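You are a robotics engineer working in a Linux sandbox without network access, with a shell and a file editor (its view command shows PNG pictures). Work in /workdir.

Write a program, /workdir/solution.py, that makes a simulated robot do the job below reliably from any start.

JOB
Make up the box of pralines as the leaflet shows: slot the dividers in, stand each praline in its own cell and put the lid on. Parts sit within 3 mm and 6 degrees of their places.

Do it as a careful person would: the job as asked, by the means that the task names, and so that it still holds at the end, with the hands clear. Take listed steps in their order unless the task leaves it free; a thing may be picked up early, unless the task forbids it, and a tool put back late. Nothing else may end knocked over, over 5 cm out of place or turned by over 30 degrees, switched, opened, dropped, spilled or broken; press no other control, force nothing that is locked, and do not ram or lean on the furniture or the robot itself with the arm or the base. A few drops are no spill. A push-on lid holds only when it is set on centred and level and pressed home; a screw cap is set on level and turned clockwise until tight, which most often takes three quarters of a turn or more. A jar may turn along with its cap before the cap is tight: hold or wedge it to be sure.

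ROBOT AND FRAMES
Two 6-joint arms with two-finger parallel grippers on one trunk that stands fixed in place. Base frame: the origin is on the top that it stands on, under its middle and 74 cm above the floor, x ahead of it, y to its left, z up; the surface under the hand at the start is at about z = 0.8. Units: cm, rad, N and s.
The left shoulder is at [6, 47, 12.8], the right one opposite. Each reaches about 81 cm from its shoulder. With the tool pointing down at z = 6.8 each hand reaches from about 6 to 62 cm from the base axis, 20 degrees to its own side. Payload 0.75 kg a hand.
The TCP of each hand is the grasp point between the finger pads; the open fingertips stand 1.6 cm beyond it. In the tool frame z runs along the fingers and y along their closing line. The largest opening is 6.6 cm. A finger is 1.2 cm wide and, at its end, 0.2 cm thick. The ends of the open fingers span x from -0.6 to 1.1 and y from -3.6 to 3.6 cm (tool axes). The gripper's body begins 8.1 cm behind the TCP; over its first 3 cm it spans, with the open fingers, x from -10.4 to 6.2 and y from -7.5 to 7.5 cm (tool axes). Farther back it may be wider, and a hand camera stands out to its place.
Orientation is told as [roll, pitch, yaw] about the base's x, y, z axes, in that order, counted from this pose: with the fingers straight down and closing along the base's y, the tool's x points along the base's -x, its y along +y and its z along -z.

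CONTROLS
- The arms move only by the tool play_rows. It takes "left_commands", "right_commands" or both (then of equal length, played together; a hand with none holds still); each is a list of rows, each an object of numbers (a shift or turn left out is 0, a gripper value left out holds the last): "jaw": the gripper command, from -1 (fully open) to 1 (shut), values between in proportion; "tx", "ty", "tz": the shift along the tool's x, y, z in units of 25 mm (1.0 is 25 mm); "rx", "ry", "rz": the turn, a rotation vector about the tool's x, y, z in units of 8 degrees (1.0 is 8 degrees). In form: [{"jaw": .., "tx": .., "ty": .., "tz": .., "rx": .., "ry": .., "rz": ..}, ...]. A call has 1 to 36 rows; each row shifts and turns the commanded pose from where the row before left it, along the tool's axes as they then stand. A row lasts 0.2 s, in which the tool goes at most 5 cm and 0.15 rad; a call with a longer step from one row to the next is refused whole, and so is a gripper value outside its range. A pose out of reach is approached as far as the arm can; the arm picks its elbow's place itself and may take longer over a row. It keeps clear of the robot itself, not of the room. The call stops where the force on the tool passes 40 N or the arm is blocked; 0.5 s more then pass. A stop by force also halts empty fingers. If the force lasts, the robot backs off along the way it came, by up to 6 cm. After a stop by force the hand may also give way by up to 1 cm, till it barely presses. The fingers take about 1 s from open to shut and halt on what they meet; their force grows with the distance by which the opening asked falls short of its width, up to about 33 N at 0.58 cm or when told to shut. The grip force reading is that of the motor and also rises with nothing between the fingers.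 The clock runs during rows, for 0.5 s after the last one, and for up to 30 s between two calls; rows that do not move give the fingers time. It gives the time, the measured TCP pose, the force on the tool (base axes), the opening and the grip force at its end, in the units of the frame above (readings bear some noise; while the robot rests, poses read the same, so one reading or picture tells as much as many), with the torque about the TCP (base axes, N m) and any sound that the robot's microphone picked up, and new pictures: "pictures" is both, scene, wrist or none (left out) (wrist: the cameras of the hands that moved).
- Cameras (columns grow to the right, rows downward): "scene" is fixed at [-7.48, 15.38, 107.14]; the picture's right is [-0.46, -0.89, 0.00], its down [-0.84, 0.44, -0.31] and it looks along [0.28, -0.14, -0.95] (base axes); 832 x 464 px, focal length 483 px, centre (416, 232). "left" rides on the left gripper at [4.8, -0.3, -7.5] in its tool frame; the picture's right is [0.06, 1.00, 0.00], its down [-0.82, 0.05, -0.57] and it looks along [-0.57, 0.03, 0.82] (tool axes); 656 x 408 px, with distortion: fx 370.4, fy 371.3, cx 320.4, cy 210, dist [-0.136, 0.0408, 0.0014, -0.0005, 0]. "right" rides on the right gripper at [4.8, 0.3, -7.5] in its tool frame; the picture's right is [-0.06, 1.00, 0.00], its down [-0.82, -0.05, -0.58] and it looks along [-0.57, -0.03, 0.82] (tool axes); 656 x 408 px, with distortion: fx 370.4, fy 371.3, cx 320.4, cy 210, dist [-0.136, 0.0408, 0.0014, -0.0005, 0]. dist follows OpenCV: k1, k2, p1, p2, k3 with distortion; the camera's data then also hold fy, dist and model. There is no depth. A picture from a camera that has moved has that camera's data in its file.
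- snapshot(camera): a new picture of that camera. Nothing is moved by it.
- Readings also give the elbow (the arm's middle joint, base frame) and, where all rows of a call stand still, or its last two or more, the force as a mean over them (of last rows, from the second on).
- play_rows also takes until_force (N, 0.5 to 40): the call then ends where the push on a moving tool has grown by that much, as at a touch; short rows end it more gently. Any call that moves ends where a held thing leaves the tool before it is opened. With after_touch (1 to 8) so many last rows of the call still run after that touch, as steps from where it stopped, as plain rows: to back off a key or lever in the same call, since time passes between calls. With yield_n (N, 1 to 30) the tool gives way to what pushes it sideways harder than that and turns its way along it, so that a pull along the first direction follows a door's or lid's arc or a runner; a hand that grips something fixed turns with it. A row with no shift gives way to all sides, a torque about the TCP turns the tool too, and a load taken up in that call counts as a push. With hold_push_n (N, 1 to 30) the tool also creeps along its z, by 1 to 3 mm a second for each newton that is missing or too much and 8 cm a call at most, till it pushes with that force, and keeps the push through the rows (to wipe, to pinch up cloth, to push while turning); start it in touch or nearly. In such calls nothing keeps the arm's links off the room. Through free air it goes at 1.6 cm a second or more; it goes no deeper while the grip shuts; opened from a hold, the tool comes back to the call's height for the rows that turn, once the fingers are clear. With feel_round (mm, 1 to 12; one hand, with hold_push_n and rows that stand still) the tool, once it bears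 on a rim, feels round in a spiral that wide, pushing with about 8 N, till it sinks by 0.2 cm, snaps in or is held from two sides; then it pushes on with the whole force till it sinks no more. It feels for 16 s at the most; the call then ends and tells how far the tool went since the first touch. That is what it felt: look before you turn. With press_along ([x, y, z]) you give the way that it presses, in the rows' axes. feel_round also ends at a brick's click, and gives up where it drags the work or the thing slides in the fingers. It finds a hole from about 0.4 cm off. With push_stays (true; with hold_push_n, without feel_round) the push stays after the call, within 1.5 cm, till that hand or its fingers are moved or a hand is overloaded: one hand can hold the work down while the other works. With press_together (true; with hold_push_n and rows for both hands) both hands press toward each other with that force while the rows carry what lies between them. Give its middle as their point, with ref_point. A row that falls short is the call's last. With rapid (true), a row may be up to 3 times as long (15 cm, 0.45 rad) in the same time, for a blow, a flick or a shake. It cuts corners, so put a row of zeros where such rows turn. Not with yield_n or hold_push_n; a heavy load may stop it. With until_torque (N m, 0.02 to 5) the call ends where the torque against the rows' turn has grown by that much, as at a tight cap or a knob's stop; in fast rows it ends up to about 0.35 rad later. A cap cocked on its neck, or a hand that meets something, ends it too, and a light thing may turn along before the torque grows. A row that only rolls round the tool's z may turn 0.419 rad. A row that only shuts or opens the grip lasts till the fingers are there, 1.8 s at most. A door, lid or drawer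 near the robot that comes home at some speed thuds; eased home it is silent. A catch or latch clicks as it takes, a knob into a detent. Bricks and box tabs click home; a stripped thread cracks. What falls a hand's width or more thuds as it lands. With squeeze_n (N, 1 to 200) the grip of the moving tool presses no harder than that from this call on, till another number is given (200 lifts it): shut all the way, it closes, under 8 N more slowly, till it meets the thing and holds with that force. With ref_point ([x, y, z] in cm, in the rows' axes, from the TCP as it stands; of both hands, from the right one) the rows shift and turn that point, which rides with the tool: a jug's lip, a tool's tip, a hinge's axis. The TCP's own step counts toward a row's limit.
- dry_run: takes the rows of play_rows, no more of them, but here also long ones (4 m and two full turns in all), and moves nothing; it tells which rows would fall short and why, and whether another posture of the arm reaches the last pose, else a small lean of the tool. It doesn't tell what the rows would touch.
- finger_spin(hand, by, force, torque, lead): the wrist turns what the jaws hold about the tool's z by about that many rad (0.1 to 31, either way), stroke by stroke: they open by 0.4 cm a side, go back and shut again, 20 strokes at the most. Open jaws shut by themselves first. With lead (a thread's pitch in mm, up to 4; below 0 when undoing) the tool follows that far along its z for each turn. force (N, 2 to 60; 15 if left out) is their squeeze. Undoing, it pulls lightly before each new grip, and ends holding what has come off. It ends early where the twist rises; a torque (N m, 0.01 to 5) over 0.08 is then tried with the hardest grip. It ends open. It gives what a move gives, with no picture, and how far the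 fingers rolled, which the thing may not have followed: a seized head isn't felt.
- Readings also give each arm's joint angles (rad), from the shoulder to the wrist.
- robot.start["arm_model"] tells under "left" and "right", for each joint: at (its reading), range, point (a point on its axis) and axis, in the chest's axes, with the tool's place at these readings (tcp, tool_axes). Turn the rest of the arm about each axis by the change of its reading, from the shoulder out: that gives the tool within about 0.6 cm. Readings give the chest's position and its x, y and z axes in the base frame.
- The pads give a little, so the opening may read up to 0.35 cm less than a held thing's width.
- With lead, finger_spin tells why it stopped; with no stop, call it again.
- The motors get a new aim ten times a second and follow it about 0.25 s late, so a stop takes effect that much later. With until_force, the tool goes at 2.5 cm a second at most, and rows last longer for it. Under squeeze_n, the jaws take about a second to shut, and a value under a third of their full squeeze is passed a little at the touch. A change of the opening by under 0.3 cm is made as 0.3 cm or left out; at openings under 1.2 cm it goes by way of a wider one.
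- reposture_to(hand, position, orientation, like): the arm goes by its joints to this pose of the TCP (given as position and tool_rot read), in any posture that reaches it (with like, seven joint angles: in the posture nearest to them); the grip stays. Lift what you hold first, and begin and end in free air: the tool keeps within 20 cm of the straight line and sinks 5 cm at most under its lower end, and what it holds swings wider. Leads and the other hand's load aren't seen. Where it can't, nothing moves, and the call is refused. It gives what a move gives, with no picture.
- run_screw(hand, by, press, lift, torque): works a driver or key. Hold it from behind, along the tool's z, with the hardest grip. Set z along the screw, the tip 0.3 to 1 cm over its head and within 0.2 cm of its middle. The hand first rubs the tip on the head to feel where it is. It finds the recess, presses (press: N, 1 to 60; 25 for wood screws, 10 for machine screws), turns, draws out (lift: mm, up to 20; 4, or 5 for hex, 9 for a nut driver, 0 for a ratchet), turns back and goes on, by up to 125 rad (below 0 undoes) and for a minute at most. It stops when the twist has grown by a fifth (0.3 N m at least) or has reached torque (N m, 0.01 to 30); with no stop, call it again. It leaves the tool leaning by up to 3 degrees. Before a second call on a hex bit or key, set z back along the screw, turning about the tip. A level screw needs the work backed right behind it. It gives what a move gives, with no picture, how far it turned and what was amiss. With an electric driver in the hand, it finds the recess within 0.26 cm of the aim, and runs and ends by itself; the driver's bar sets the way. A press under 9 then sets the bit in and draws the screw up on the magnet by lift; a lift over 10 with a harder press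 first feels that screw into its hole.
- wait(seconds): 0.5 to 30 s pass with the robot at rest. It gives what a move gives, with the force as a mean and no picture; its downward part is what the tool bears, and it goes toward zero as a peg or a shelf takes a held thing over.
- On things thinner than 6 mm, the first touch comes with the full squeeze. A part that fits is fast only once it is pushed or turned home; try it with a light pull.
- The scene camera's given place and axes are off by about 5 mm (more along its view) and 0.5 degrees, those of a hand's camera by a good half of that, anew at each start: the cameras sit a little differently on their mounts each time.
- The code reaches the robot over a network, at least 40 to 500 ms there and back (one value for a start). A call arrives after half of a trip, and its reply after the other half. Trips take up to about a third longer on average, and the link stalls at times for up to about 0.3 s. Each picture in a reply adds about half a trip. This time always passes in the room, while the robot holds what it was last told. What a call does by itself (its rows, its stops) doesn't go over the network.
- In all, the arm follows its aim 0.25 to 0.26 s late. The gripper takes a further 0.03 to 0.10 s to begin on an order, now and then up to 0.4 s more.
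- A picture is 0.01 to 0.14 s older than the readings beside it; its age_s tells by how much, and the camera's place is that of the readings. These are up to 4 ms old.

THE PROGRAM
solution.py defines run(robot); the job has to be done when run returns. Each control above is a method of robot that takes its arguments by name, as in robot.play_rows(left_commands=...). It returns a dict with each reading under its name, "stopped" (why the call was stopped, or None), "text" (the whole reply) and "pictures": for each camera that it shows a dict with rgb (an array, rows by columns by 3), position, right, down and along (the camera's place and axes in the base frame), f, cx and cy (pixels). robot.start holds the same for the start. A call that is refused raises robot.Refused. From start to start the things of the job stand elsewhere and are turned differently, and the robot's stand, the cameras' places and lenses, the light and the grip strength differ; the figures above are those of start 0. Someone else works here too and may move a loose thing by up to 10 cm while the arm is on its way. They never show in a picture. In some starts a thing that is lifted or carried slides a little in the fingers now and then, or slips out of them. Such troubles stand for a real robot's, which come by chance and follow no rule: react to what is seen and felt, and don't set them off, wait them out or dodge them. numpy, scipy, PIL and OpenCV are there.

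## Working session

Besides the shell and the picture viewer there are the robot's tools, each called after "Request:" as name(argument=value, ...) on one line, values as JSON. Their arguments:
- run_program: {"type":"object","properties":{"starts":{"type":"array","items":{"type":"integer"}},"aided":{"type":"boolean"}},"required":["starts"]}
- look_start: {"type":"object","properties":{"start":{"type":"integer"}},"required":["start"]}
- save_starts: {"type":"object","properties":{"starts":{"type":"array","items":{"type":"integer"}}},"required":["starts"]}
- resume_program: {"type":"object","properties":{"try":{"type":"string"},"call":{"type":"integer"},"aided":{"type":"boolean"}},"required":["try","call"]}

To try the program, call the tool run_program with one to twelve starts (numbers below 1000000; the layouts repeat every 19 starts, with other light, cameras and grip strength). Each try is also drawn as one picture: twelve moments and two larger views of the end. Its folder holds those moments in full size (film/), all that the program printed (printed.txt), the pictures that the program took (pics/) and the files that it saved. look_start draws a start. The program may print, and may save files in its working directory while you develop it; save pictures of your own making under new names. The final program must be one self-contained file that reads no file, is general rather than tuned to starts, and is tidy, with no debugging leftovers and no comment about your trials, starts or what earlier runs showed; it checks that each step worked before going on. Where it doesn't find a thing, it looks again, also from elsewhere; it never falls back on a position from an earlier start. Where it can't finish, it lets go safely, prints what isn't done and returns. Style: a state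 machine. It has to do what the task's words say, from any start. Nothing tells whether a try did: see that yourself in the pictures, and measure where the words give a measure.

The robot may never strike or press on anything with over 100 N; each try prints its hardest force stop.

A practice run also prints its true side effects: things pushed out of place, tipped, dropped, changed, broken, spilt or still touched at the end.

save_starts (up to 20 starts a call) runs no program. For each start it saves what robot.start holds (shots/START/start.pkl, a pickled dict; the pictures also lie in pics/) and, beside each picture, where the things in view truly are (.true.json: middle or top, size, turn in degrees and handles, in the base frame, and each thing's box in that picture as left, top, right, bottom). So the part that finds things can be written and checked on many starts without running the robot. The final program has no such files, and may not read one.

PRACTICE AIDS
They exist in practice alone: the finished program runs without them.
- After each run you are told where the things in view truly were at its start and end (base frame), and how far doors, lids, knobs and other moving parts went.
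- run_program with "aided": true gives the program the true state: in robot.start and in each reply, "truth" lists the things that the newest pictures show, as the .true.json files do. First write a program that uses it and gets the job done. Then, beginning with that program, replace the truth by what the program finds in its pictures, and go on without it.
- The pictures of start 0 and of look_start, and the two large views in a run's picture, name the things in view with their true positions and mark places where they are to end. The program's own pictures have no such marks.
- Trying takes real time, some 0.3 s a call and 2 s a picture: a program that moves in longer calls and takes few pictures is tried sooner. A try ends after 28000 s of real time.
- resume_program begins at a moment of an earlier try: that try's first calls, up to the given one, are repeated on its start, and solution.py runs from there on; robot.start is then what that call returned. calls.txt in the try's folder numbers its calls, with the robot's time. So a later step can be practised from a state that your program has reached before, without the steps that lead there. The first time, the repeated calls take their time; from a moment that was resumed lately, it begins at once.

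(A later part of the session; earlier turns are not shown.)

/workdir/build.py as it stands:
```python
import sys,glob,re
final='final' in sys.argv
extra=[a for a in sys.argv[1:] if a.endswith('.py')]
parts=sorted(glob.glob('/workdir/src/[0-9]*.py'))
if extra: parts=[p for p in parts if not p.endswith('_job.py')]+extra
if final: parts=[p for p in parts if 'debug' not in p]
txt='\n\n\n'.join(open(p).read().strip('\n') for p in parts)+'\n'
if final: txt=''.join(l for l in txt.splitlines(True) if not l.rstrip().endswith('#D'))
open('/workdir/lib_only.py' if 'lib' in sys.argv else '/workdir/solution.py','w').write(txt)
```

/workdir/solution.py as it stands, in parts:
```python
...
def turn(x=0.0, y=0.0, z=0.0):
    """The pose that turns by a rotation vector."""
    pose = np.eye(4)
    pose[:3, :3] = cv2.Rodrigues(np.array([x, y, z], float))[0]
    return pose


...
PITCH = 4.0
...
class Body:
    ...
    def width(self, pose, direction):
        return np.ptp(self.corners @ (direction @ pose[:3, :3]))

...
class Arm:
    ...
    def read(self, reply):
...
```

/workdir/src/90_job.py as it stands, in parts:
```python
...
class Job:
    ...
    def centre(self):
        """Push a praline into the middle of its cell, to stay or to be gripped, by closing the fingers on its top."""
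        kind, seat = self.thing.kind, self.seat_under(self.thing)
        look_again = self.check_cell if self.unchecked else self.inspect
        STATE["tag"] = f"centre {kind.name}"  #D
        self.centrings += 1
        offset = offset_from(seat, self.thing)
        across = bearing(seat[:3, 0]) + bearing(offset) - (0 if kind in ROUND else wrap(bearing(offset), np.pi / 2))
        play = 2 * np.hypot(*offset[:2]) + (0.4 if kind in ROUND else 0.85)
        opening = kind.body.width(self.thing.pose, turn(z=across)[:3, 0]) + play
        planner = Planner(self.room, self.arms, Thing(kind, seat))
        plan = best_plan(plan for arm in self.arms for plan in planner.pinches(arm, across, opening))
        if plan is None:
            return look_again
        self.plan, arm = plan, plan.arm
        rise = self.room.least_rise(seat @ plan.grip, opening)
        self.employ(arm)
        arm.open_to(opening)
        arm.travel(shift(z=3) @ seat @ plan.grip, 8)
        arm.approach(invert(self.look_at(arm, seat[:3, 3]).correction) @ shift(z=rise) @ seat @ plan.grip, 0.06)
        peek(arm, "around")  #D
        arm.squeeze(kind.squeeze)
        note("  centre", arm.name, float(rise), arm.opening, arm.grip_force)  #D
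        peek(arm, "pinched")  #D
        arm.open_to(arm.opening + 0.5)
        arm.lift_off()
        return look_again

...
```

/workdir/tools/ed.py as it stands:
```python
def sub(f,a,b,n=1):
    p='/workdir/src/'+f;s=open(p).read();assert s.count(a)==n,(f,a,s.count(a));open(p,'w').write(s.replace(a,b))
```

```bash
cd /workdir && cat src/60_room.py src/70_planning.py
```

```text
# ---------------------------------------------------------------- keeping clear

HAND_BODY = np.array([*product(np.linspace(-10.4, 6.2, 6), np.linspace(-7.5, 7.5, 5), (-8.1, -11.1)),
                      *product((-5, 0, 5), (-5, 0, 5), (-15, -19, -23)),
                      *product((-2.9, 1.8), (-6.5, 0, 6.5), (-5.5,)), (6.5, 0, -6.0)])
HAND = np.r_[HAND_BODY, [(0, y, z) for y in (-2, 2) for z in (-2.5, 1.5)]]
FINGER_END = np.array([(x, y, 1.55 - back) for back in (0, 0.15, 0.3, 0.5, 0.75, 1, 1.5, 2.2, 3)
                       for x in (-0.38 - 0.3 * back, 0.22, 0.8 + 0.19 * back) for y in (0, 0.2 + 0.44 * back)])
TIPS = shift(0.22, 0, 1.55)  # the middle of the fingertips in the tool's frame
LEAFLET_LEAN, LEAFLET_WIDTH = np.radians(33), 41
POSTS = np.array([(0, 0, TRUNK_RADIUS), (6, 47, 6.5), (6, -47, 6.5)])  # x, y and radius of trunk and arms' feet


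def finger_points(opening):
    """Points that the ends of both fingers pass as they close on a praline, in the tool's frame."""
    halves = np.arange(opening / 2, 0.7, -0.17)
    return np.concatenate([(FINGER_END + [0, half, 0]) * [1, side, 1] for half in halves for side in (1, -1)])


def gap_between_hands(one, other):
    return np.linalg.norm(apply(one, HAND)[:, None] - apply(other, HAND), axis=2).min()


def gaps_to_posts(points):
    return (np.linalg.norm(points[:, None, :2] - POSTS[:, :2], axis=2) - POSTS[:, 2]).min(1)


def on_map(chart, places):
    return sample(chart, ((np.asarray(places)[..., :2] - MAP[0, 0, :2]) / MAP_STEP)[..., ::-1])


def distances_to(mask):
    return MAP_STEP * cv2.distanceTransform((~mask).astype(np.uint8), cv2.DIST_L2, 5)


def distinct(things):
    """The things without those that lie where an earlier one does."""
    kept = []
    for thing in things:
        if all(distance(thing.place, other.place) > 2.2 for other in kept):
            kept.append(thing)
    return kept


def surest(things):
    return distinct(sorted(things, key=lambda thing: -thing.merit))


class Room:
    """The table as seen in a set of pictures: where it is bare, and where the slab, the leaflet and the wall are."""

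    def __init__(self, pictures, box):
        self.box, self.bow = box, None
        self.mishaps = []  # the poses that a tool has failed to get to, or to take a thing in
        views = [(picture.arm, *picture.from_above(0.7)) for picture in pictures]
        bare, known = np.zeros((2, *MAP.shape[:2]), bool)
        for arm, rgb, seen in views:
            same_camera = np.concatenate([np.log(own[mask] + 4) for owner, own, mask in views if owner is arm])
            usual = min(np.median(same_camera @ [1, -1, 0]), -0.06)
            logs = cv2.GaussianBlur(np.log(rgb + 4), (0, 0), 0.8)
            redness, yellowness = logs @ [1, -1, 0], logs @ [0, 1, -1]
            bare |= seen & (redness < usual + 0.05) & (yellowness < 0.5) & (yellowness > 0)
            known |= seen
        bulky = cv2.morphologyEx((known & ~bare).astype(np.uint8), cv2.MORPH_OPEN, np.ones((17, 17), np.uint8)) > 0
        self.gaps = distances_to(bulky) - distances_to(~bulky)
        self.elbow_room = distances_to(bulky | ~known)
        self.far_end = MAP[bare.sum(1) > 60, 0, 0].max()
        self.leaflet = self.find_leaflet()
        self.debug = bare, known, bulky  #D

    def find_leaflet(self):
        """The pose of the middle of the leaflet's foot, from the strip of table that it covers behind the box."""
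        probes = lattice((2, 1), (LEAFLET_WIDTH / 2 + 2, 1), (0, 1)) + [0.5, 0.5, 0]
        weights = np.where((probes[:, 0] > 0) & (np.abs(probes[:, 1]) < LEAFLET_WIDTH / 2), 1, -1)
        places = lattice((10, 0.7), (16, 1), (0.28, 0.04)) + [24, 0, 0]
        trials = np.array([self.box @ on_table(*place) for place in places])
        covered = on_map(self.gaps, probes @ trials[:, :3, :3].swapaxes(1, 2) + trials[:, None, :3, 3]) < 0
        return trials[(covered @ weights).argmax()]

    def is_open(self, place):
        """Whether a loose thing may stand at a place, rather than it being part of the leaflet or of the wall."""
        x, y, _ = apply(invert(self.leaflet), place)
        return (x < -0.5 or abs(y) > LEAFLET_WIDTH / 2 + 1) and place[0] < self.far_end

    def at_box(self, place):
        """Whether a place is over the box or its holder."""
        return (np.abs(apply(invert(self.box), place))[:2] < (9.2, 11.2)).all()

    def is_free(self, points, margin):
        """Whether points keep off the leaflet, the wall and the robot's posts."""
        x, y, z = apply(invert(self.leaflet), points).T
        in_front = z * np.sin(LEAFLET_LEAN) - x * np.cos(LEAFLET_LEAN)
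        by_leaflet = (in_front < margin) & (np.abs(y) < LEAFLET_WIDTH / 2 + margin) & (z < 26)
        return not by_leaflet.any() and min(gaps_to_posts(points).min(), self.far_end - points[:, 0].max()) > margin

    def is_clear(self, tool, margin=1.3):
        """Whether a hand keeps clear of the table, of bulky things and of all that stands up from it."""
        body = apply(tool, HAND_BODY)
        too_low = body[:, 2] < margin + RIM * (on_map(self.gaps, body) < 2.5)
        return not too_low.any() and self.is_free(np.r_[body, apply(tool, [(0, -4, 1.6), (0, 4, 1.6)])], margin)

    def mishaps_near(self, tool):
        return sum(np.exp(-np.sum((difference(tool, pose) / np.repeat([2, 0.4], 3)) ** 2)) for pose in self.mishaps)

    def make_way(self, tool, load):
        """A pose on a hand's way, raised over the lid and drawn inward until the hand and its load are clear."""
        if self.bow is not None and distance(tool[:3, 3], self.bow) < 14:
            tool = shift(z=max(0, 11 - tool[2, 3])) @ tool
        for _ in range(20):
            if self.is_clear(tool, 1.0) and (not len(load) or self.is_free(apply(tool, load), 3.0)):
                break
            tool = shift(0.6 * np.sign(self.box[0, 3] - tool[0, 3]), 0, 0.2) @ tool
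        return tool

    def finger_room(self, tool, opening, others=()):
        """The least gap between the open hand and the table, the slab, the box and other pralines."""
        points = apply(tool, finger_points(opening))
        x, y, z = apply(invert(self.box), points).T
        to_walls = np.minimum(np.abs(wrap(x - PITCH / 2, PITCH)), np.abs(wrap(y, PITCH))) - 0.11
        gap = np.min([points[:, 2], np.maximum(on_map(self.gaps, points), points[:, 2] - SLAB),
                      np.max([to_walls, z - RIM, np.abs(x) - 6.6, np.abs(y) - 8.6], 0)])
        for part, radius in ((points, 1.6), (apply(tool, HAND_BODY), 3.0)) if others else ():
            gap = min(gap, np.linalg.norm(part[:, None] - [other.place for other in others], axis=2).min() - radius)
        return gap

    def least_rise(self, tool, opening):
        """How much a tool has to be raised for its fingers to fit."""
        return next((z for z in np.arange(0, 2, 0.05) if self.finger_room(shift(z=z) @ tool, opening) > 0.02), 2)

    def free_places(self, things):
        """Places on the bare table well in front of the robot, and how far each is from the nearest thing."""
        places = MAP[::6, ::6].reshape(-1, 3)
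        places = places[(places[:, 0] > 3) & (gaps_to_posts(places) > 14.5)]
        room = on_map(self.elbow_room, places)
        for thing in things:
            radius = 11.5 if thing.kind is LID else 1.5
            room = np.minimum(room, np.linalg.norm((places - thing.place)[:, :2], axis=1) - radius)
        return places[room > 2.7], room[room > 2.7]

    def is_empty(self, cell, pictures):
        """Whether the blue floor of a cell shows in most places that its walls do not hide."""
        floor, blue = apply(self.box, lattice((1.5, 0.25), (1.5, 0.25), (0, 1)) + [*cell, FLOOR]), [True]
        for picture in pictures:
            pixels = picture.pixels(floor[shows_over_walls(picture, floor)])
            blue += list(sample(picture.rgb @ [-1, 0, 1], pixels[sample(picture.clear, pixels) > 0.5]) > 0)
        return np.mean(blue) > 0.5

    def guesses(self, thing):
        """The places along the ray on which a thing was seen at which it could rest."""
        floors = [0, SLAB, 2.3, 3.2] if self.at_box(thing.place) else [0, SLAB]
        return [thing.on_ray(floor + thing.kind.seat_height - FLOOR) for floor in floors]

    def is_loose(self, blob, picture, seated):
        """Whether a blob may be a loose thing. Pralines at the box count only in pictures that are anchored to it."""
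        if blob.kind is LID or not self.at_box(blob.place):
            return self.is_open(blob.place)
        return picture.box is not None and all(
            distance(blob.on_ray(RIM), thing.place) > 1.3 for thing in seated if thing.kind is blob.kind)

    def spot(self, pictures, seated=()):
        """The lid and the pralines, but for those seated in their cells, as they show in pictures; the surest first."""
        found = []
        for picture in pictures:
            blobs = spot_blobs(picture, PRALINES, 1.9) + spot_blobs(picture, [LID], LID_HEIGHT + 1.15)
            for blob in (blob for blob in blobs if self.is_loose(blob, picture, seated)):
                pose, score = fit_from_afar(picture, blob, self.guesses(blob))
                if blob.merit * score > 5:
                    found.append(Thing(blob.kind, pose, blob.merit * score, blob.ray))
        return surest(found)
# ---------------------------------------------------------------- planning

LEANS = np.radians(np.arange(-18, 28, 9))
TIPPING_LEANS = np.radians(np.arange(-36, 43, 6))
GOOD_TURN = np.radians(65)  # a lying praline that is turned by less and not stood up may roll back
GRIP_PLAYS = (2.0, 1.2, 0.6, 0.2)  # how much wider than a thing the fingers may come down on it


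@dataclass(eq=False)
class Plan:
    """An arm's way to move a thing: the tool's pose in the thing's frame, and the pose in which the thing is to end."""
    cost: float
    arm: Arm
    grip: np.ndarray
    opening: float
    goal: np.ndarray
    cell: tuple = None


def cheapest(options):
    return min(options, key=lambda option: option[0], default=(np.inf, None, None))


class Planner:
    """Plans the next move of a thing: to a seat if it can, else upright or nearer by way of the table."""

    def __init__(self, room, arms, thing, others=(), detour_cost=0):
        self.room, self.arms, self.thing, self.others, self.detour_cost = room, arms, thing, others, detour_cost
        self.standing = thing.kind is LID or tilt_of(thing.pose) < UPRIGHT
        self.astray = thing.kind is not LID and room.at_box(thing.place)

    def strain(self, arm, tool):
        """How awkward a pose is for an arm; infinite where it cannot work."""
        if not (arm.chain.reaches(shift(z=3) @ tool) and arm.chain.reaches(tool) and self.room.is_clear(tool)):
            return np.inf
        cramped = max(0, 3.5 - arm.chain.slack(tool)) + max(0, 4 - arm.chain.trunk_gap(tool))
        cramped += max(0, 4 - arm.chain.foot_gap(tool)) ** 3
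        bent = np.sum((arm.chain.to_polar(tool)[3:] / [0.3, 0.3, 1.6]) ** 2)
        return bent + 0.7 * cramped + 2 * self.room.mishaps_near(tool)

    def crowding(self, tool, opening):
        return 30 * max(0, 0.7 - self.room.finger_room(tool, opening, self.others)) ** 2

    def tool_on(self, place, yaw, lean):
        """The tool with its fingertips on the thing if its middle is at a place."""
        kind = self.thing.kind
        if self.standing:
            return tool_at(place + (kind.grip_height - kind.body.height / 2) * UP, yaw, lean) @ invert(TIPS)
        return tool_at(place, yaw, lean) @ shift(z=0.4) @ invert(TIPS)

    def fitted(self, tool):
        """How the fingers best fit round the thing, as cost, tool pose and opening; in the box they may stay high."""
        width, options = self.thing.kind.body.width(self.thing.pose, tool[:3, 1]), []
        for play in GRIP_PLAYS if self.astray and self.thing.kind in ROUND else GRIP_PLAYS[:-1]:
            rise = self.room.least_rise(shift(z=-0.1) @ tool, width + play) if self.astray else 0
            raised = shift(z=rise) @ tool
            cost = self.crowding(raised, width + play) + 1.2 * (2 - play) ** 2 + 150 * rise ** 2
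            options.append((cost, raised, width + play))
        return cheapest(options)

    def grips(self, arm, lean):
        """The best grip at a lean for each way in which the thing then tilts: cost, tool pose, opening and tilt."""
        pose, found = self.thing.pose, {}
        step = np.pi / 12 if self.thing.kind in ROUND else np.pi / 2
        for yaw in bearing(pose[:3, 0] if self.standing else pose[:3, 2]) + np.arange(0, 2 * np.pi, step):
            tool = self.tool_on(self.thing.place, yaw, lean)
            strain = self.strain(arm, tool)
            if np.isfinite(strain):
                ahead, aside, upward = pose[:3, 2] @ turn(z=yaw)[:3, :3]
                tilt = 0 if self.standing else np.arctan2(ahead, upward) if abs(aside) < 0.3 else np.nan
                cost, tool, opening = self.fitted(tool)
                cost += strain + (0 if self.standing else 150 if self.astray else 3) * abs(aside)
                found.setdefault(str(np.sign(tilt)), []).append((cost, tool, opening, tilt))
        return [cheapest(options) for options in found.values()]

    def onto_seat(self, arm, tool, seats):
        """The best way to take the thing from a grip to one of some seats, as cost, its pose there and the cell."""
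        kind, grip, options = self.thing.kind, invert(self.thing.pose) @ tool, []
        facing = turn(z=np.pi / 2 - bearing(tool[:3, 1])) @ self.thing.pose if kind in ROUND else np.eye(4)
        facing[:3, 3] = 0
        eighths = range(0, 8, 4 if kind is LID else 1 if kind in ROUND else 2)
        for (cell, seat), eighth in product(seats.items(), eighths):
            goal = seat @ turn(z=eighth * np.pi / 4) @ facing
            far_side = 6 - arm.side * np.clip(seat[1, 3] - self.room.box[1, 3], -6, 6)
            cost = self.strain(arm, shift(z=0.5) @ goal @ grip) + 0.3 * (eighth % 2 == 0) + 0.08 * far_side
            options.append((cost, goal, cell))
        return cheapest(options)

    def resting_places(self, arm, seats):
        """The few free places on the table from which the thing is best taken on, each with a cost."""
        def stretch(other, places):
            return np.maximum(np.linalg.norm((places - other.chain.shoulder)[..., :2], axis=-1) - 52, 0) ** 2 / 25

        places, room = self.room.free_places([*self.others, self.thing] if self.standing else self.others)
        costs = 0.03 * np.linalg.norm(places - self.thing.place, axis=1)
        if self.standing:
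            ends = np.array([seat[:3, 3] for seat in seats.values()])
            costs += 1.5 * np.maximum(4.5 - room, 0) + 0.2 * np.maximum(17 - places[:, 0], 0) + stretch(arm, places)
            costs += np.min([stretch(other, places) + stretch(other, ends).min() for other in self.arms], 0)
        else:
            radii = np.linalg.norm((places - arm.chain.shoulder)[:, :2], axis=1)
            costs += 0.7 * np.maximum(11 - room, 0) + (radii - 37) ** 2 / 30
        chosen = []
        for _ in range(10):
            chosen.append((costs.min(), places[costs.argmin()]))
            costs = np.where(np.linalg.norm(places - chosen[-1][1], axis=1) < 3.5, np.inf, costs)
        return chosen

    def onto_table(self, arm, lean, places):
        """The best way to end with a lean at one of some places, with room for a further turn: cost, place, yaw."""
        options = []
        for (cost, place), yaw in product(places, np.arange(0, 2 * np.pi, np.pi / 6)):
            if cost < cheapest(options)[0]:
                tool = self.tool_on(place + 1.3 * UP, yaw, lean)
                cost += self.strain(arm, tool)
                for roll in (-1.5, 1.5) if tilt_of(self.thing.pose) > 1.4 and np.isfinite(cost) else ():
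                    rolled = place + 1.3 * UP + roll * turn(z=yaw)[:3, 0]
                    again = self.tool_on(rolled, yaw, lean - np.copysign(GOOD_TURN, lean))
                    cost += min(15, self.strain(arm, again)) / 2
                options.append((cost + self.crowding(tool, 3.9) if np.isfinite(cost) else cost, place, yaw))
        return cheapest(options)

    def work_left(self, goal):
        """The cost of the tilt that the thing still has at a goal."""
        tilt = 0 if self.standing else tilt_of(goal)
        return 30 * tilt + 20 * (tilt > 0.45 and tilt_of(self.thing.pose) - tilt < GOOD_TURN - 0.02)

    def plans(self, arm, seats):
        thing, places, ends = self.thing, None, {}
        cornered = thing.kind is not LID and distance(thing.place, arm.chain.shoulder) < 16
        for lean in LEANS if self.standing and not cornered else TIPPING_LEANS:
            for cost, tool, opening, tilt in self.grips(arm, lean):
                grip = invert(thing.pose) @ tool
                if self.standing and not self.astray and not cornered:
                    more, goal, cell = self.onto_seat(arm, tool, seats)
                    yield Plan(cost + more, arm, grip, opening, goal, cell)
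                    if more < 3 or thing.kind is LID:
                        continue
                places = places or self.resting_places(arm, seats)
                for end in [lean] if self.standing or np.isnan(tilt) else TIPPING_LEANS:
                    if end not in ends:
                        ends[end] = self.onto_table(arm, end, places)
                    more, place, yaw = ends[end]
                    if np.isfinite(more):
                        goal = tool_at((0, 0, 0), yaw, end) @ invert(grip)
                        goal[:3, 3] = place + thing.kind.body.rest_height(goal) * UP
                        yield Plan(cost + more + self.detour_cost + self.work_left(goal), arm, grip, opening, goal)

    def pinches(self, arm, across, opening):
        """Grips on the thing where it stands that close along a bearing."""
        for side, lean in product((-1, 1), LEANS):
            tool = self.tool_on(self.thing.place, across + side * np.pi / 2, lean)
            yield Plan(self.strain(arm, tool), arm, invert(self.thing.pose) @ tool, opening, self.thing.pose)


def best_plan(plans):
    return min((plan for plan in plans if np.isfinite(plan.cost)), key=lambda plan: plan.cost, default=None)
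```

```bash
cd /workdir && cat src/40_arm.py
```

```text
# ---------------------------------------------------------------- arms

MOVING_JOINTS = [0, 1, 3, 4, 5, 6]
FRICTION = np.array([2.7, 11, 5, 3, 3, 2.5]) / 1000  # how far each joint trails its command
SAG = np.array([0, 15, 5, 0, 0, 0]) / 1000  # how far its load draws it off
WIDEST, HARDEST = 6.6, 200  # the largest opening and squeeze
TRUNK_RADIUS = 3.5
KNUCKLES = [(0, -2.9, -2.2), (0, 2.9, -2.2), (0, -4.7, -6.2), (0, 4.7, -6.2), (3.5, 0, -9.2)]  # in the tool's frame
ROW_UNITS = np.repeat([2.5, np.radians(8)], 3)
# About where each camera sits in the frame of its tool, as a shift and a rotation vector.
MOUNTS = {"left": np.array([4.625, -0.19, -7.629, -0.49, -0.462, 1.46]),
          "right": np.array([4.688, 0.236, -7.522, -0.469, -0.499, 1.574])}


class Chain:
    """The kinematics of one arm."""

    def __init__(self, model, chest):
        self.home = np.array(model["at"])[MOVING_JOINTS]
        self.points = np.array(model["point"])[MOVING_JOINTS] + chest
        self.axes = unit(np.array(model["axis"])[MOVING_JOINTS])
        self.tool = shift(*(chest + model["tcp"]))
        self.tool[:3, :3] = Rotation.from_matrix(np.array(model["tool_axes"]).T).as_matrix()
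        self.shoulder = self.points[1]
        self.wrist = apply(invert(self.tool), self.points[4])
        self.upper_arm, self.forearm = np.linalg.norm(np.diff(self.points[[1, 2, 4]], axis=0), axis=1)

    def links(self, joints):
        """How each link has moved from where it was at the start."""
        links = [np.eye(4)]
        for point, axis, angle in zip(self.points, self.axes, joints - self.home):
            link = turn(*(axis * angle))
            link[:3, 3] = point - link[:3, :3] @ point
            links.append(links[-1] @ link)
        return np.array(links[1:])

    def pose(self, joints):
        return self.links(joints)[-1] @ self.tool

    def jacobian(self, joints):
        links = self.links(joints)
        axes = np.einsum("nij,nj->ni", links[:, :3, :3], self.axes)
        points = np.einsum("nij,nj->ni", links[:, :3, :3], self.points) + links[:, :3, 3]
        return np.r_[np.cross(axes, (links[-1] @ self.tool)[:3, 3] - points).T, axes.T]

    def solve(self, pose, joints):
        """The joint angles next to the given ones that put the tool at pose."""
        for _ in range(25):
            jacobian, error = self.jacobian(joints), difference(pose, self.pose(joints))
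            step = np.linalg.solve(jacobian.T @ jacobian + 1e-5 * np.eye(6), jacobian.T @ error)
            joints = joints + step * 0.4 / max(0.4, np.abs(step).max())
            if np.abs(step).max() < 1e-4:
                break
        return joints

    def slack(self, pose):
        """How far the arm is from being stretched out with the tool at pose."""
        return self.upper_arm + self.forearm - np.linalg.norm(apply(pose, self.wrist) - self.shoulder)

    def trunk_gap(self, pose):
        """How far the hand keeps in front of the trunk, or on its own side of it."""
        points = apply(pose, HAND)[:, :2] * [1, np.sign(self.shoulder[1])]
        return np.linalg.norm(points.clip(0), axis=1).min() - TRUNK_RADIUS

    def foot_gap(self, pose):
        """How far the hand keeps from the space that the arm leaves round its own foot and over it."""
        points = apply(pose, KNUCKLES) - [*self.shoulder[:2], 3.9]
        from_foot = np.linalg.norm((np.abs(points) - [3, 3, 0]).clip(0), axis=1)
        return min(from_foot.min() - 9.7, np.linalg.norm(points[:, :2], axis=1).min() - 6.7)

    def body_gap(self, pose):
        return min(self.trunk_gap(pose), self.foot_gap(pose))

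    def reaches(self, pose, spare=0.8):
        """Whether a pose is well within the joints' ranges, and away from the body and from a straight wrist."""
        wrist = apply(pose, self.wrist) - self.shoulder
        length, outward = np.linalg.norm(wrist), unit(wrist * [1, 1, 0])
        if length > self.upper_arm + self.forearm - spare or wrist @ outward < 10 or self.body_gap(pose) < 1.3:
            return False
        pitch = np.arcsin(wrist[2] / length) - np.arccos(
            (length ** 2 + self.forearm ** 2 - self.upper_arm ** 2) / (2 * length * self.forearm))
        forearm = np.cos(pitch) * outward + np.sin(pitch) * UP
        bend_axis = np.cross(forearm, pose[:3, 2])
        return (0.3 < np.arccos(forearm @ pose[:3, 2]) < 2.08 and bend_axis @ np.cross(UP, outward) > 0.15
                and unit(bend_axis) @ pose[:3, 1] > -0.9)

    def to_polar(self, pose):
        """A pose as radius, bearing and height about the shoulder, with the tool's lean and twist."""
        place = pose[:3, 3] - self.shoulder * [1, 1, 0]
        facing = turn(z=-bearing(place)) @ pose
        axis = np.cross(-UP, facing[:3, 2])
        lean = unit(axis) * np.arccos(np.clip(-facing[2, 2], -1, 1))
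        twist = bearing(-(turn(*-lean) @ facing)[:3, 0])
        return np.array([np.hypot(*place[:2]), bearing(place), place[2], lean[0], lean[1], twist])

    def from_polar(self, polar):
        radius, angle, height, lean_x, lean_y, twist = polar
        return (on_table(*self.shoulder[:2], angle) @ shift(radius, 0, height) @ turn(lean_x, lean_y)
                @ turn(z=twist) @ POINTING_DOWN)


class Arm:
    """One arm, moved by true poses: its joint errors and the lag from friction are made up for."""

    def __init__(self, robot, name):
        self.robot, self.name = robot, name
        self.side = 1 if name == "left" else -1
        self.chain = Chain(robot.start["arm_model"][name], np.array(robot.start["chest position"]))
        self.joint_errors = np.zeros(6)
        self.read(robot.start)
        self.command = self.joints
        self.ways = np.zeros(6)
        self.mount = to_pose(MOUNTS[name])
        self.room = None
        self.taken_at = None  # where the fingers shut on what they hold

    def read(self, reply):
        self.reading = shift(*reply[f"{self.name}_position"])
        self.reading[:3, :3] = Rotation.from_euler("xyz", reply[f"{self.name}_tool_rot"]).as_matrix()
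        self.reading = self.reading @ POINTING_DOWN
        self.joints = self.chain.solve(self.reading, np.array(reply[f"{self.name}_joint angles"])[MOVING_JOINTS])
        self.opening = reply[f"{self.name}_opening"]
        self.push = reply[f"{self.name}_wrist_force"][2]
        self.grip_force = reply[f"{self.name}_grip_force"]  #D
        self.reply = reply  #D

    @property
    def pose(self):
        return self.chain.pose(self.joints + self.joint_errors)

    def play(self, rows, **options):
        for first in range(0, len(rows), 36):
            try:
                reply = self.robot.play_rows(**{f"{self.name}_commands": rows[first:first + 36]}, **options)
            except self.robot.Refused as refusal:
                self.command = self.joints
                raise Setback(f"a move of the {self.name} arm was refused: {refusal}")
            self.read(reply)
            stop = reply["stopped"] or reply.get(f"{self.name} hand out of reach, approached as far as the arm can")
            if stop:
                if self.room:
                    self.room.mishaps.append(self.chain.pose(self.command + self.joint_errors))
                self.command = self.joints
                if "left the tool" in stop:
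                    self.taken_at = None
                raise Setback(f"the {self.name} arm was stopped: {stop}")

    def joints_for(self, pose):
        """The readings at which the tool is truly at a pose."""
        return self.chain.solve(pose, self.joints + self.joint_errors) - self.joint_errors

    def command_for(self, joints, ways):
        """The command under which the joints, moving in the given ways, come to these angles."""
        load = np.hypot(*(apply(self.chain.pose(joints), self.chain.wrist) - self.chain.shoulder)[:2]) / 42
        return joints - SAG * [0, load, 1, 1, 1, 1] + ways * FRICTION * [1, load, 1, 1, 1, 1]

    def rows_to(self, command):
        """Take up a new command, and give the rows that lead to it from the last one."""
        step = to_vector(invert(self.chain.pose(self.command)) @ self.chain.pose(command)) / ROW_UNITS
        pieces = int(max(np.linalg.norm(step[:3]) / 1.9, np.linalg.norm(step[3:]))) + 1
        self.command = command
        return [dict(zip(("tx", "ty", "tz", "rx", "ry", "rz"), (step / pieces).tolist()))] * pieces

    def follow(self, path, trust=0.7):
        """Go through joint angles, and put a share of what is missed at the end down to drift of the command."""
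        rows, last, ways = [], self.joints, np.zeros(6)
        for joints in path:
            change = joints - last
            moving = np.abs(change) > np.where(change * self.ways < 0, 0.001 + 0.35 * FRICTION, 0.0015)
            self.ways = np.where(moving, np.sign(change), self.ways)
            ways, last = np.where(moving, self.ways, ways), np.where(moving, joints, last)
            rows += self.rows_to(np.where(ways != 0, self.command_for(joints, ways), self.command))
        self.play(rows + [{}])
        if trust:
            LAGS.append((self.name, self.joints.copy(), ways, self.joints - path[-1], len(rows), STATE["tag"]))  #D
            self.command = np.clip(self.command + trust * np.abs(ways) * (self.joints - path[-1]),
                                   self.command_for(self.joints, -1.5), self.command_for(self.joints, 1.5))

    def move(self, *goals, speed=2.5, **options):
        """Go along straight lines through poses, at speed cm a row, easing into the last."""
        path, pose, joints = [], self.pose, self.joints + self.joint_errors
        for goal in goals:
            change = difference(goal, pose)
            count = int(np.ceil(max(np.linalg.norm(change[:3]) / speed, np.linalg.norm(change[3:]) / 0.1, 1)))
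            shares = np.arange(1, count + 1) / count
            if goal is goals[-1]:
                shares = np.r_[shares[:-1], 1 - 0.4 / count, 1 - 0.12 / count, 1]
            for share in shares:
                joints = self.chain.solve(self.within_reach(nudge(pose, share * change)), joints)
                path.append(joints - self.joint_errors)
            pose = goal
        self.follow(path, **options)

    def travel(self, goal, height, speed=3.5, load=()):
        """Swing round the shoulder to a pose, no lower on the way than height.

        load are points of a wide thing in the tool's frame, which is kept level and clear.
        """
        start, end = (self.chain.to_polar(pose) for pose in (self.pose, goal))
        corners = [start.copy(), end.copy()]
        for corner in corners:
            corner[2] = max(corner[2], height)
        count = int(np.ceil(np.abs((corners[1] - corners[0]) / [3, 0.06, 3, 0.08, 0.08, 0.1]).max() * 3.5 / speed))
        poses = [self.off_body(self.chain.from_polar(polar)) for polar in np.linspace(*corners, count + 1)]
        for pose in poses if len(load) else ():
            pose[:3, :3] = (turn(z=bearing(pose[:3, 1]) - bearing(goal[:3, 1])) @ goal)[:3, :3]
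        if self.room:
            poses = [self.room.make_way(pose, load) for pose in poses]
        self.move(*poses[int(start[2] >= height):len(poses) - int(end[2] >= height)], goal, speed=speed * 1.3)

    def approach(self, goal, tolerance=0.07, tries=5, origin=2.3 * UP):
        """Come to a pose from a little way off, again and again, until the tool is close enough to it.

        Every joint runs in over some way, so that it is known on which side its friction leaves it.
        """
        target = self.joints_for(goal)
        straight = self.joints_for(self.within_reach(shift(*origin) @ goal)) - target
        run_up = np.where(straight < 0, -1, 1) * np.maximum(np.abs(straight), 0.008)
        shares = (1, 1, 1, 0.7, 0.45, 0.2, 0) if np.linalg.norm(origin) < 1.5 else (1, 1, 0.7, 0.45, 0.25, 0.1, 0)
        for count in range(tries):
            way_back = [target + share * straight for share in (0.3, 0.6, 1)] if count else []
            self.follow(way_back + [target + share * run_up for share in shares], 1.4 / (2 + count))
            error = difference(goal, self.pose)
            if np.abs(error * [1, 1, 0.4, 4, 4, 8]).max() < tolerance * (1 + 0.15 * count):
                break
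        note("  approach", count + 1, error * np.repeat([10, 57.3], 3))  #D
        self.check_arrival(goal, 0.8)

    def bear_down(self, force):
        """Lower the command bit by bit until the tool pushes down with a force."""
        for _ in range(4):
            if self.push < force:
                lower = self.chain.solve(shift(z=-0.25) @ self.chain.pose(self.command), self.command)
                self.play(self.rows_to(lower) + [{}])

    def check_arrival(self, goal, tolerance):
        if np.linalg.norm(difference(goal, self.pose)[:3]) > tolerance:
            self.command = self.joints
            raise Setback(f"the {self.name} hand did not get to its place")

    def viewpoint(self, target, gap, twist=0.0, lean=0.0):
        """A pose from which the camera looks at a place, twisted and leant from looking outward."""
        pose = tool_at((0, 0, 0), bearing(target - self.chain.shoulder) + twist, lean)
        camera = pose @ self.mount
        return self.within_reach(self.off_body(shift(*(target - camera[:3, 3] - gap * camera[:3, 2])) @ pose), 1.5)

    def within_reach(self, pose, spare=0.4):
        """The pose, drawn level towards the shoulder as far as needed."""
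        inward = unit((self.chain.shoulder - apply(pose, self.chain.wrist)) * [1, 1, 0])
        for _ in range(5):
            pose = shift(*(inward * max(0.0, spare - self.chain.slack(pose)))) @ pose
        return pose

    def off_body(self, pose):
        """The pose, drawn level as far as needed to keep well off the trunk and off the arm's own foot."""
        outward = unit((pose[:3, 3] - self.chain.shoulder) * [1, 1, 0])
        for _ in range(5):
            lack = max(0.0, 2.5 - self.chain.trunk_gap(pose))
            pose = shift(0.7 * lack, 0.7 * lack * self.side) @ pose
            pose = shift(*(outward * max(0.0, 3.5 - self.chain.foot_gap(pose)))) @ pose
        return pose

    def open_to(self, width):
        self.taken_at = None
        self.play([{"jaw": float(np.clip(1 - 2 * width / WIDEST, -1, 1))}])

    def squeeze(self, force):
        self.play([{"jaw": 1.0}], squeeze_n=force)
        self.taken_at = self.pose

    def lift_off(self):
        """Draw the open fingers straight up and out."""
        self.move(shift(z=0.8) @ self.pose, shift(z=3.5) @ self.pose, speed=0.6, trust=0)

    def look(self):
        picture = Picture(self.robot.snapshot(camera=self.name)["pictures"][self.name], self)  #D
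        record(picture)  #D
        return picture  #D
        return Picture(self.robot.snapshot(camera=self.name)["pictures"][self.name], self)
```

```bash
cd /workdir && cat > /tmp/e.py <<'E'
exec(open('tools/ed.py').read())
sub('90_job.py','''        opening = kind.body.width(self.thing.pose, turn(z=across)[:3, 0]) + play
''','''        opening = min(kind.body.width(self.thing.pose, turn(z=across)[:3, 0]) + play, PITCH + 0.15)
''')
E
python /tmp/e.py && python build.py final && python tools/lint.py; wc solution.py; sed -n 1,110p solution.py
```

```text
once: ['run']
undefined: set()
attrs never read: {'state'}
longest [119, 120, 120, 120, 120] 0
  2056  12829 106527 solution.py
"""Make up a box of pralines: slot the dividers in, fill the cells and put the lid on.

Lengths are in cm and angles in rad. A pose is a 4 x 4 matrix in the base frame.
"""
from dataclasses import dataclass
from itertools import product

import cv2
import numpy as np
from scipy.ndimage import map_coordinates
from scipy.optimize import least_squares
from scipy.spatial.transform import Rotation


class Setback(Exception):
    """A step did not work. The job goes on from the given state, or else tries the same one again."""

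    def __init__(self, reason, state=None):
        super().__init__(reason)
        self.state = state


# ---------------------------------------------------------------- geometry

UP = np.array([0.0, 0.0, 1.0])
POINTING_DOWN = np.diag([-1.0, 1.0, -1.0, 1.0])


def shift(x=0.0, y=0.0, z=0.0):
    pose = np.eye(4)
    pose[:3, 3] = x, y, z
    return pose


def turn(x=0.0, y=0.0, z=0.0):
    """The pose that turns by a rotation vector."""
    pose = np.eye(4)
    pose[:3, :3] = cv2.Rodrigues(np.array([x, y, z], float))[0]
    return pose


def to_pose(vector):
    return shift(*vector[:3]) @ turn(*vector[3:])


def to_vector(pose):
    return np.r_[pose[:3, 3], Rotation.from_matrix(pose[:3, :3]).as_rotvec()]


def invert(pose):
    inverse = np.eye(4)
    inverse[:3, :3] = pose[:3, :3].T
    inverse[:3, 3] = -pose[:3, 3] @ pose[:3, :3]
    return inverse


def apply(pose, points):
    return np.asarray(points, float) @ pose[:3, :3].T + pose[:3, 3]


def difference(goal, pose):
    """The shift and turn, in base axes, that lead from pose to goal."""
    return np.r_[goal[:3, 3] - pose[:3, 3], Rotation.from_matrix(goal[:3, :3] @ pose[:3, :3].T).as_rotvec()]


def nudge(pose, change):
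    """The pose shifted, and turned about its own origin, in base axes."""
    moved = turn(*change[3:]) @ pose
    moved[:3, 3] = pose[:3, 3] + change[:3]
    return moved


def on_table(x, y, yaw):
    return shift(x, y) @ turn(z=yaw)


def tool_at(place, yaw=0.0, lean=0.0):
    """A tool pose that points down; a lean swings its fingers the way that its camera looks."""
    return shift(*place) @ turn(z=yaw) @ turn(y=-lean) @ POINTING_DOWN


def bearing(vector):
    return np.arctan2(vector[1], vector[0])


def wrap(angle, period=2 * np.pi):
    return (angle + period / 2) % period - period / 2


def unit(vectors):
    return vectors / (np.linalg.norm(vectors, axis=-1, keepdims=True) + 1e-12)


def lattice(*spans):
    """All points of a grid about the origin, from a half width and a step for each axis."""
    axes = [step * np.arange(-round(half / step), round(half / step) + 1) for half, step in spans]
    return np.array(list(product(*axes)))


def distance(a, b):
    """The distance between two places as seen from above."""
    return float(np.hypot(a[0] - b[0], a[1] - b[1]))


# ---------------------------------------------------------------- pictures

FINGER_OUTLINE = np.array([(-0.38, 0, 1.55), (-0.38, 0.03, 1.2), (-2.9, 0.74, -5.8), (-2.9, 6.5, -5.8),
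                           (1.75, 6.5, -3.6), (1.75, 2.4, -3.5), (0.85, 0.35, 1.3), (0.8, 0, 1.6)])
FINGER_EDGES = np.array([[(-0.380, 0.030, 1.2), (-1.899, 0.456, -3.0)],
                         [(1.485, 1.813, -2.16), (0.807, 0.343, 1.2)],
```

```bash
cd /workdir && sed -n 1,125p src/35_pralines.py
```

```text
# ---------------------------------------------------------------- pralines

SLAB = 1.4  # the height of the marble slab
UPRIGHT = 0.12  # the largest tilt that counts as standing


class Body:
    """A convex body from a profile of (radius, height, whether that ring shows as a line), its origin half way up.

    lines are further edges that show from above. Steps in tone under faint count for little.
    Red foil mirrors its surroundings at its rim; there its true outline shows as a small step in red.
    """

    def __init__(self, sides, profile, faint, lines=(), foil=False):
        radii, heights, marked = np.array(profile, float).T
        self.radius, self.height, self.faint, self.foil = radii.max(), heights.max(), faint, foil
        angles = 2 * np.pi * (np.arange(sides) + 0.5) / sides
        ring = np.c_[np.cos(angles), np.sin(angles), np.zeros(sides)] / np.cos(np.pi / sides)
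        corners = radii[:, None, None] * ring + (heights - self.height / 2)[:, None, None] * UP
        around, upward = np.roll(corners, -1, 1) - corners, np.diff(corners, axis=0)
        walls = unit(np.cross(around[:-1], upward))
        faces = np.concatenate([np.tile(-UP, (1, sides, 1)), walls, np.tile(UP, (1, sides, 1))])
        edges = [(corners[i, j], around[i, j], faces[i, j], faces[i + 1, j], marked[i])
                 for i, j in np.ndindex(around.shape[:2])]
        edges += [(corners[i, j], upward[i, j], walls[i, j], walls[i, j - 1], 0)
                  for i, j in np.ndindex(upward.shape[:2])]
        edges += [(start, end - start, UP, UP, 1) for start, end in np.array(lines)]
        pieces = []
        for start, along, *rest in edges:
            count = max(1, round(np.linalg.norm(along) / 0.25))
            pieces += [(start + along * (k + 0.5) / count, along / count, *rest) for k in range(count)]
        self.points, self.steps, self.one_face, self.other_face, self.marked = map(np.array, zip(*pieces))
        self.corners = corners.reshape(-1, 3)

    def rest_height(self, pose):
        """How high the middle is over the lowest point."""
        return -(self.corners @ pose[2, :3]).min()

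    def width(self, pose, direction):
        return np.ptp(self.corners @ (direction @ pose[:3, :3]))

    def visible(self, poses, eye):
        """For many poses: the indices of the pose and of each piece of edge that shows from a place."""
        eyes = np.einsum("nij,ni->nj", poses[:, :3, :3], eye - poses[:, :3, 3])
        one, other = (eyes @ face.T > (face * self.points).sum(1) for face in (self.one_face, self.other_face))
        return np.nonzero((one != other) | (one & (self.marked > 0)))


@dataclass(eq=False)
class Kind:
    """A kind of loose thing. It stands out by contrast or more in the blend mix of log red, green and blue,
    and colours bounds its log ratios of red to green and of green to blue."""
    name: str
    body: Body
    grip_height: float
    mix: tuple
    contrast: float
    colours: tuple
    least_merit: float = 3.0
    squeeze: float = 2.5

    @property
    def seat_height(self):
        """How high its middle is when it is in its place."""
        return FLOOR + self.body.height / 2 + LID_HEIGHT * (self is LID)

    def has_colour(self, logs):
        ratios, (low, high) = -np.diff(logs, axis=-1), np.transpose(self.colours)
        return ((ratios > low) & (ratios < high)).all(-1)


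DARK = Kind(
    "dark praline",
    Body(32, [(1.39, 0, 1), (1.38, 1.25, 0), (1.18, 1.79, 0), (0.92, 2.09, 1), (0.73, 2.18, 1), (0.46, 2.27, 0)], 0.3),
    grip_height=1.05, mix=(1, -1.7, 0), contrast=0.3, colours=((0.08, 0.95), (-0.25, 0.7)))
CHERRY = Kind(
    "cherry praline",
    Body(32, [(1.0, 0, 1), (1.4, 0.51, 0), (1.4, 1.58, 0), (0.99, 2.2, 0), (0.33, 2.49, 0)], 0.7, foil=True),
    grip_height=1.1, mix=(1, -1, 0), contrast=0.6, colours=((1.1, 4), (-0.6, 0.4)), least_merit=1.8)
PISTACHIO = Kind(
    "pistachio praline",
    Body(32, [(1.17, 0, 1), (1.38, 0.27, 0), (1.38, 1.96, 1), (1.09, 2.25, 1)], 0.2),
    grip_height=1.4, mix=(-1, 2, -1), contrast=0.2, colours=((-0.4, 0), (0.5, 1.6)))
LAYERED = Kind(
    "layered praline",
    Body(4, [(1.17, 0, 1), (1.17, 0.85, 1), (1.17, 1.43, 1), (1.17, 2.28, 1)], 0.25),
    grip_height=1.3, mix=(0.3, 1, -1.02), contrast=0.05, colours=((0, 0.3), (0.13, 0.52)))
PRALINES = [DARK, CHERRY, PISTACHIO, LAYERED]  # in the leaflet's order
ROUND = PRALINES[:3]
PATTERN = {(PITCH * (1 - row), PITCH * (1.5 - column)): kind
           for row, kinds in enumerate([(CHERRY, LAYERED, PISTACHIO, DARK),
                                        (CHERRY, DARK, DARK, CHERRY),
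                                        (DARK, PISTACHIO, LAYERED, CHERRY)]) for column, kind in enumerate(kinds)}

ON_TOP = (0, 0)  # the cell of the lid
LID_HEIGHT = 3.15
LID_OUTLINE = np.concatenate([lattice((9.3, 3.1), (7.3, 3.65), (0, 1)) - z * UP for z in (1.1, 1.1 + LID_HEIGHT)])
RIBBON = [[(2.2 * end, side, -1.135), (9 * end, side, -1.135)] for end in (1, -1) for side in (0.39, -0.39)]
RIBBON += [[(9 * end, -0.39, -1.135), (9 * end, 0.39, -1.135)] for end in (1, -1)]
LID = Kind(
    "lid",
    Body(24, [(1.08, 0, 0), (1.52, 0.72, 0), (1.58, 1.3, 0), (1.43, 1.75, 0), (1.02, 2.27, 0)], 0.5, RIBBON),
    grip_height=0.55, mix=(0.5, 0.5, -1), contrast=0.25, colours=((0.05, 0.7), (0.55, 2)), least_merit=4.0, squeeze=9.0)


@dataclass(eq=False)
class Thing:
    """A praline, or the lid by its bow, with the pose of its middle and how sure the sighting is."""
    kind: Kind
    pose: np.ndarray
    merit: float = 0.0
    ray: tuple = (0, 0, -1)

    @property
    def place(self):
        return self.pose[:3, 3]

    def on_ray(self, height):
        """The place at a height on the ray along which it was seen."""
        return self.place + np.array(self.ray) * (height - self.place[2]) / min(self.ray[2], -0.2)

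    def colour_share(self, pictures):
        """How much of its middle has the colour of its kind."""
        middle = self.place + lattice((0.6, 0.3), (0.6, 0.3), (0, 1))[None]
        colours = [cv2.remap(picture.rgb, picture.pixels(middle).astype(np.float32), None, cv2.INTER_LINEAR)
```

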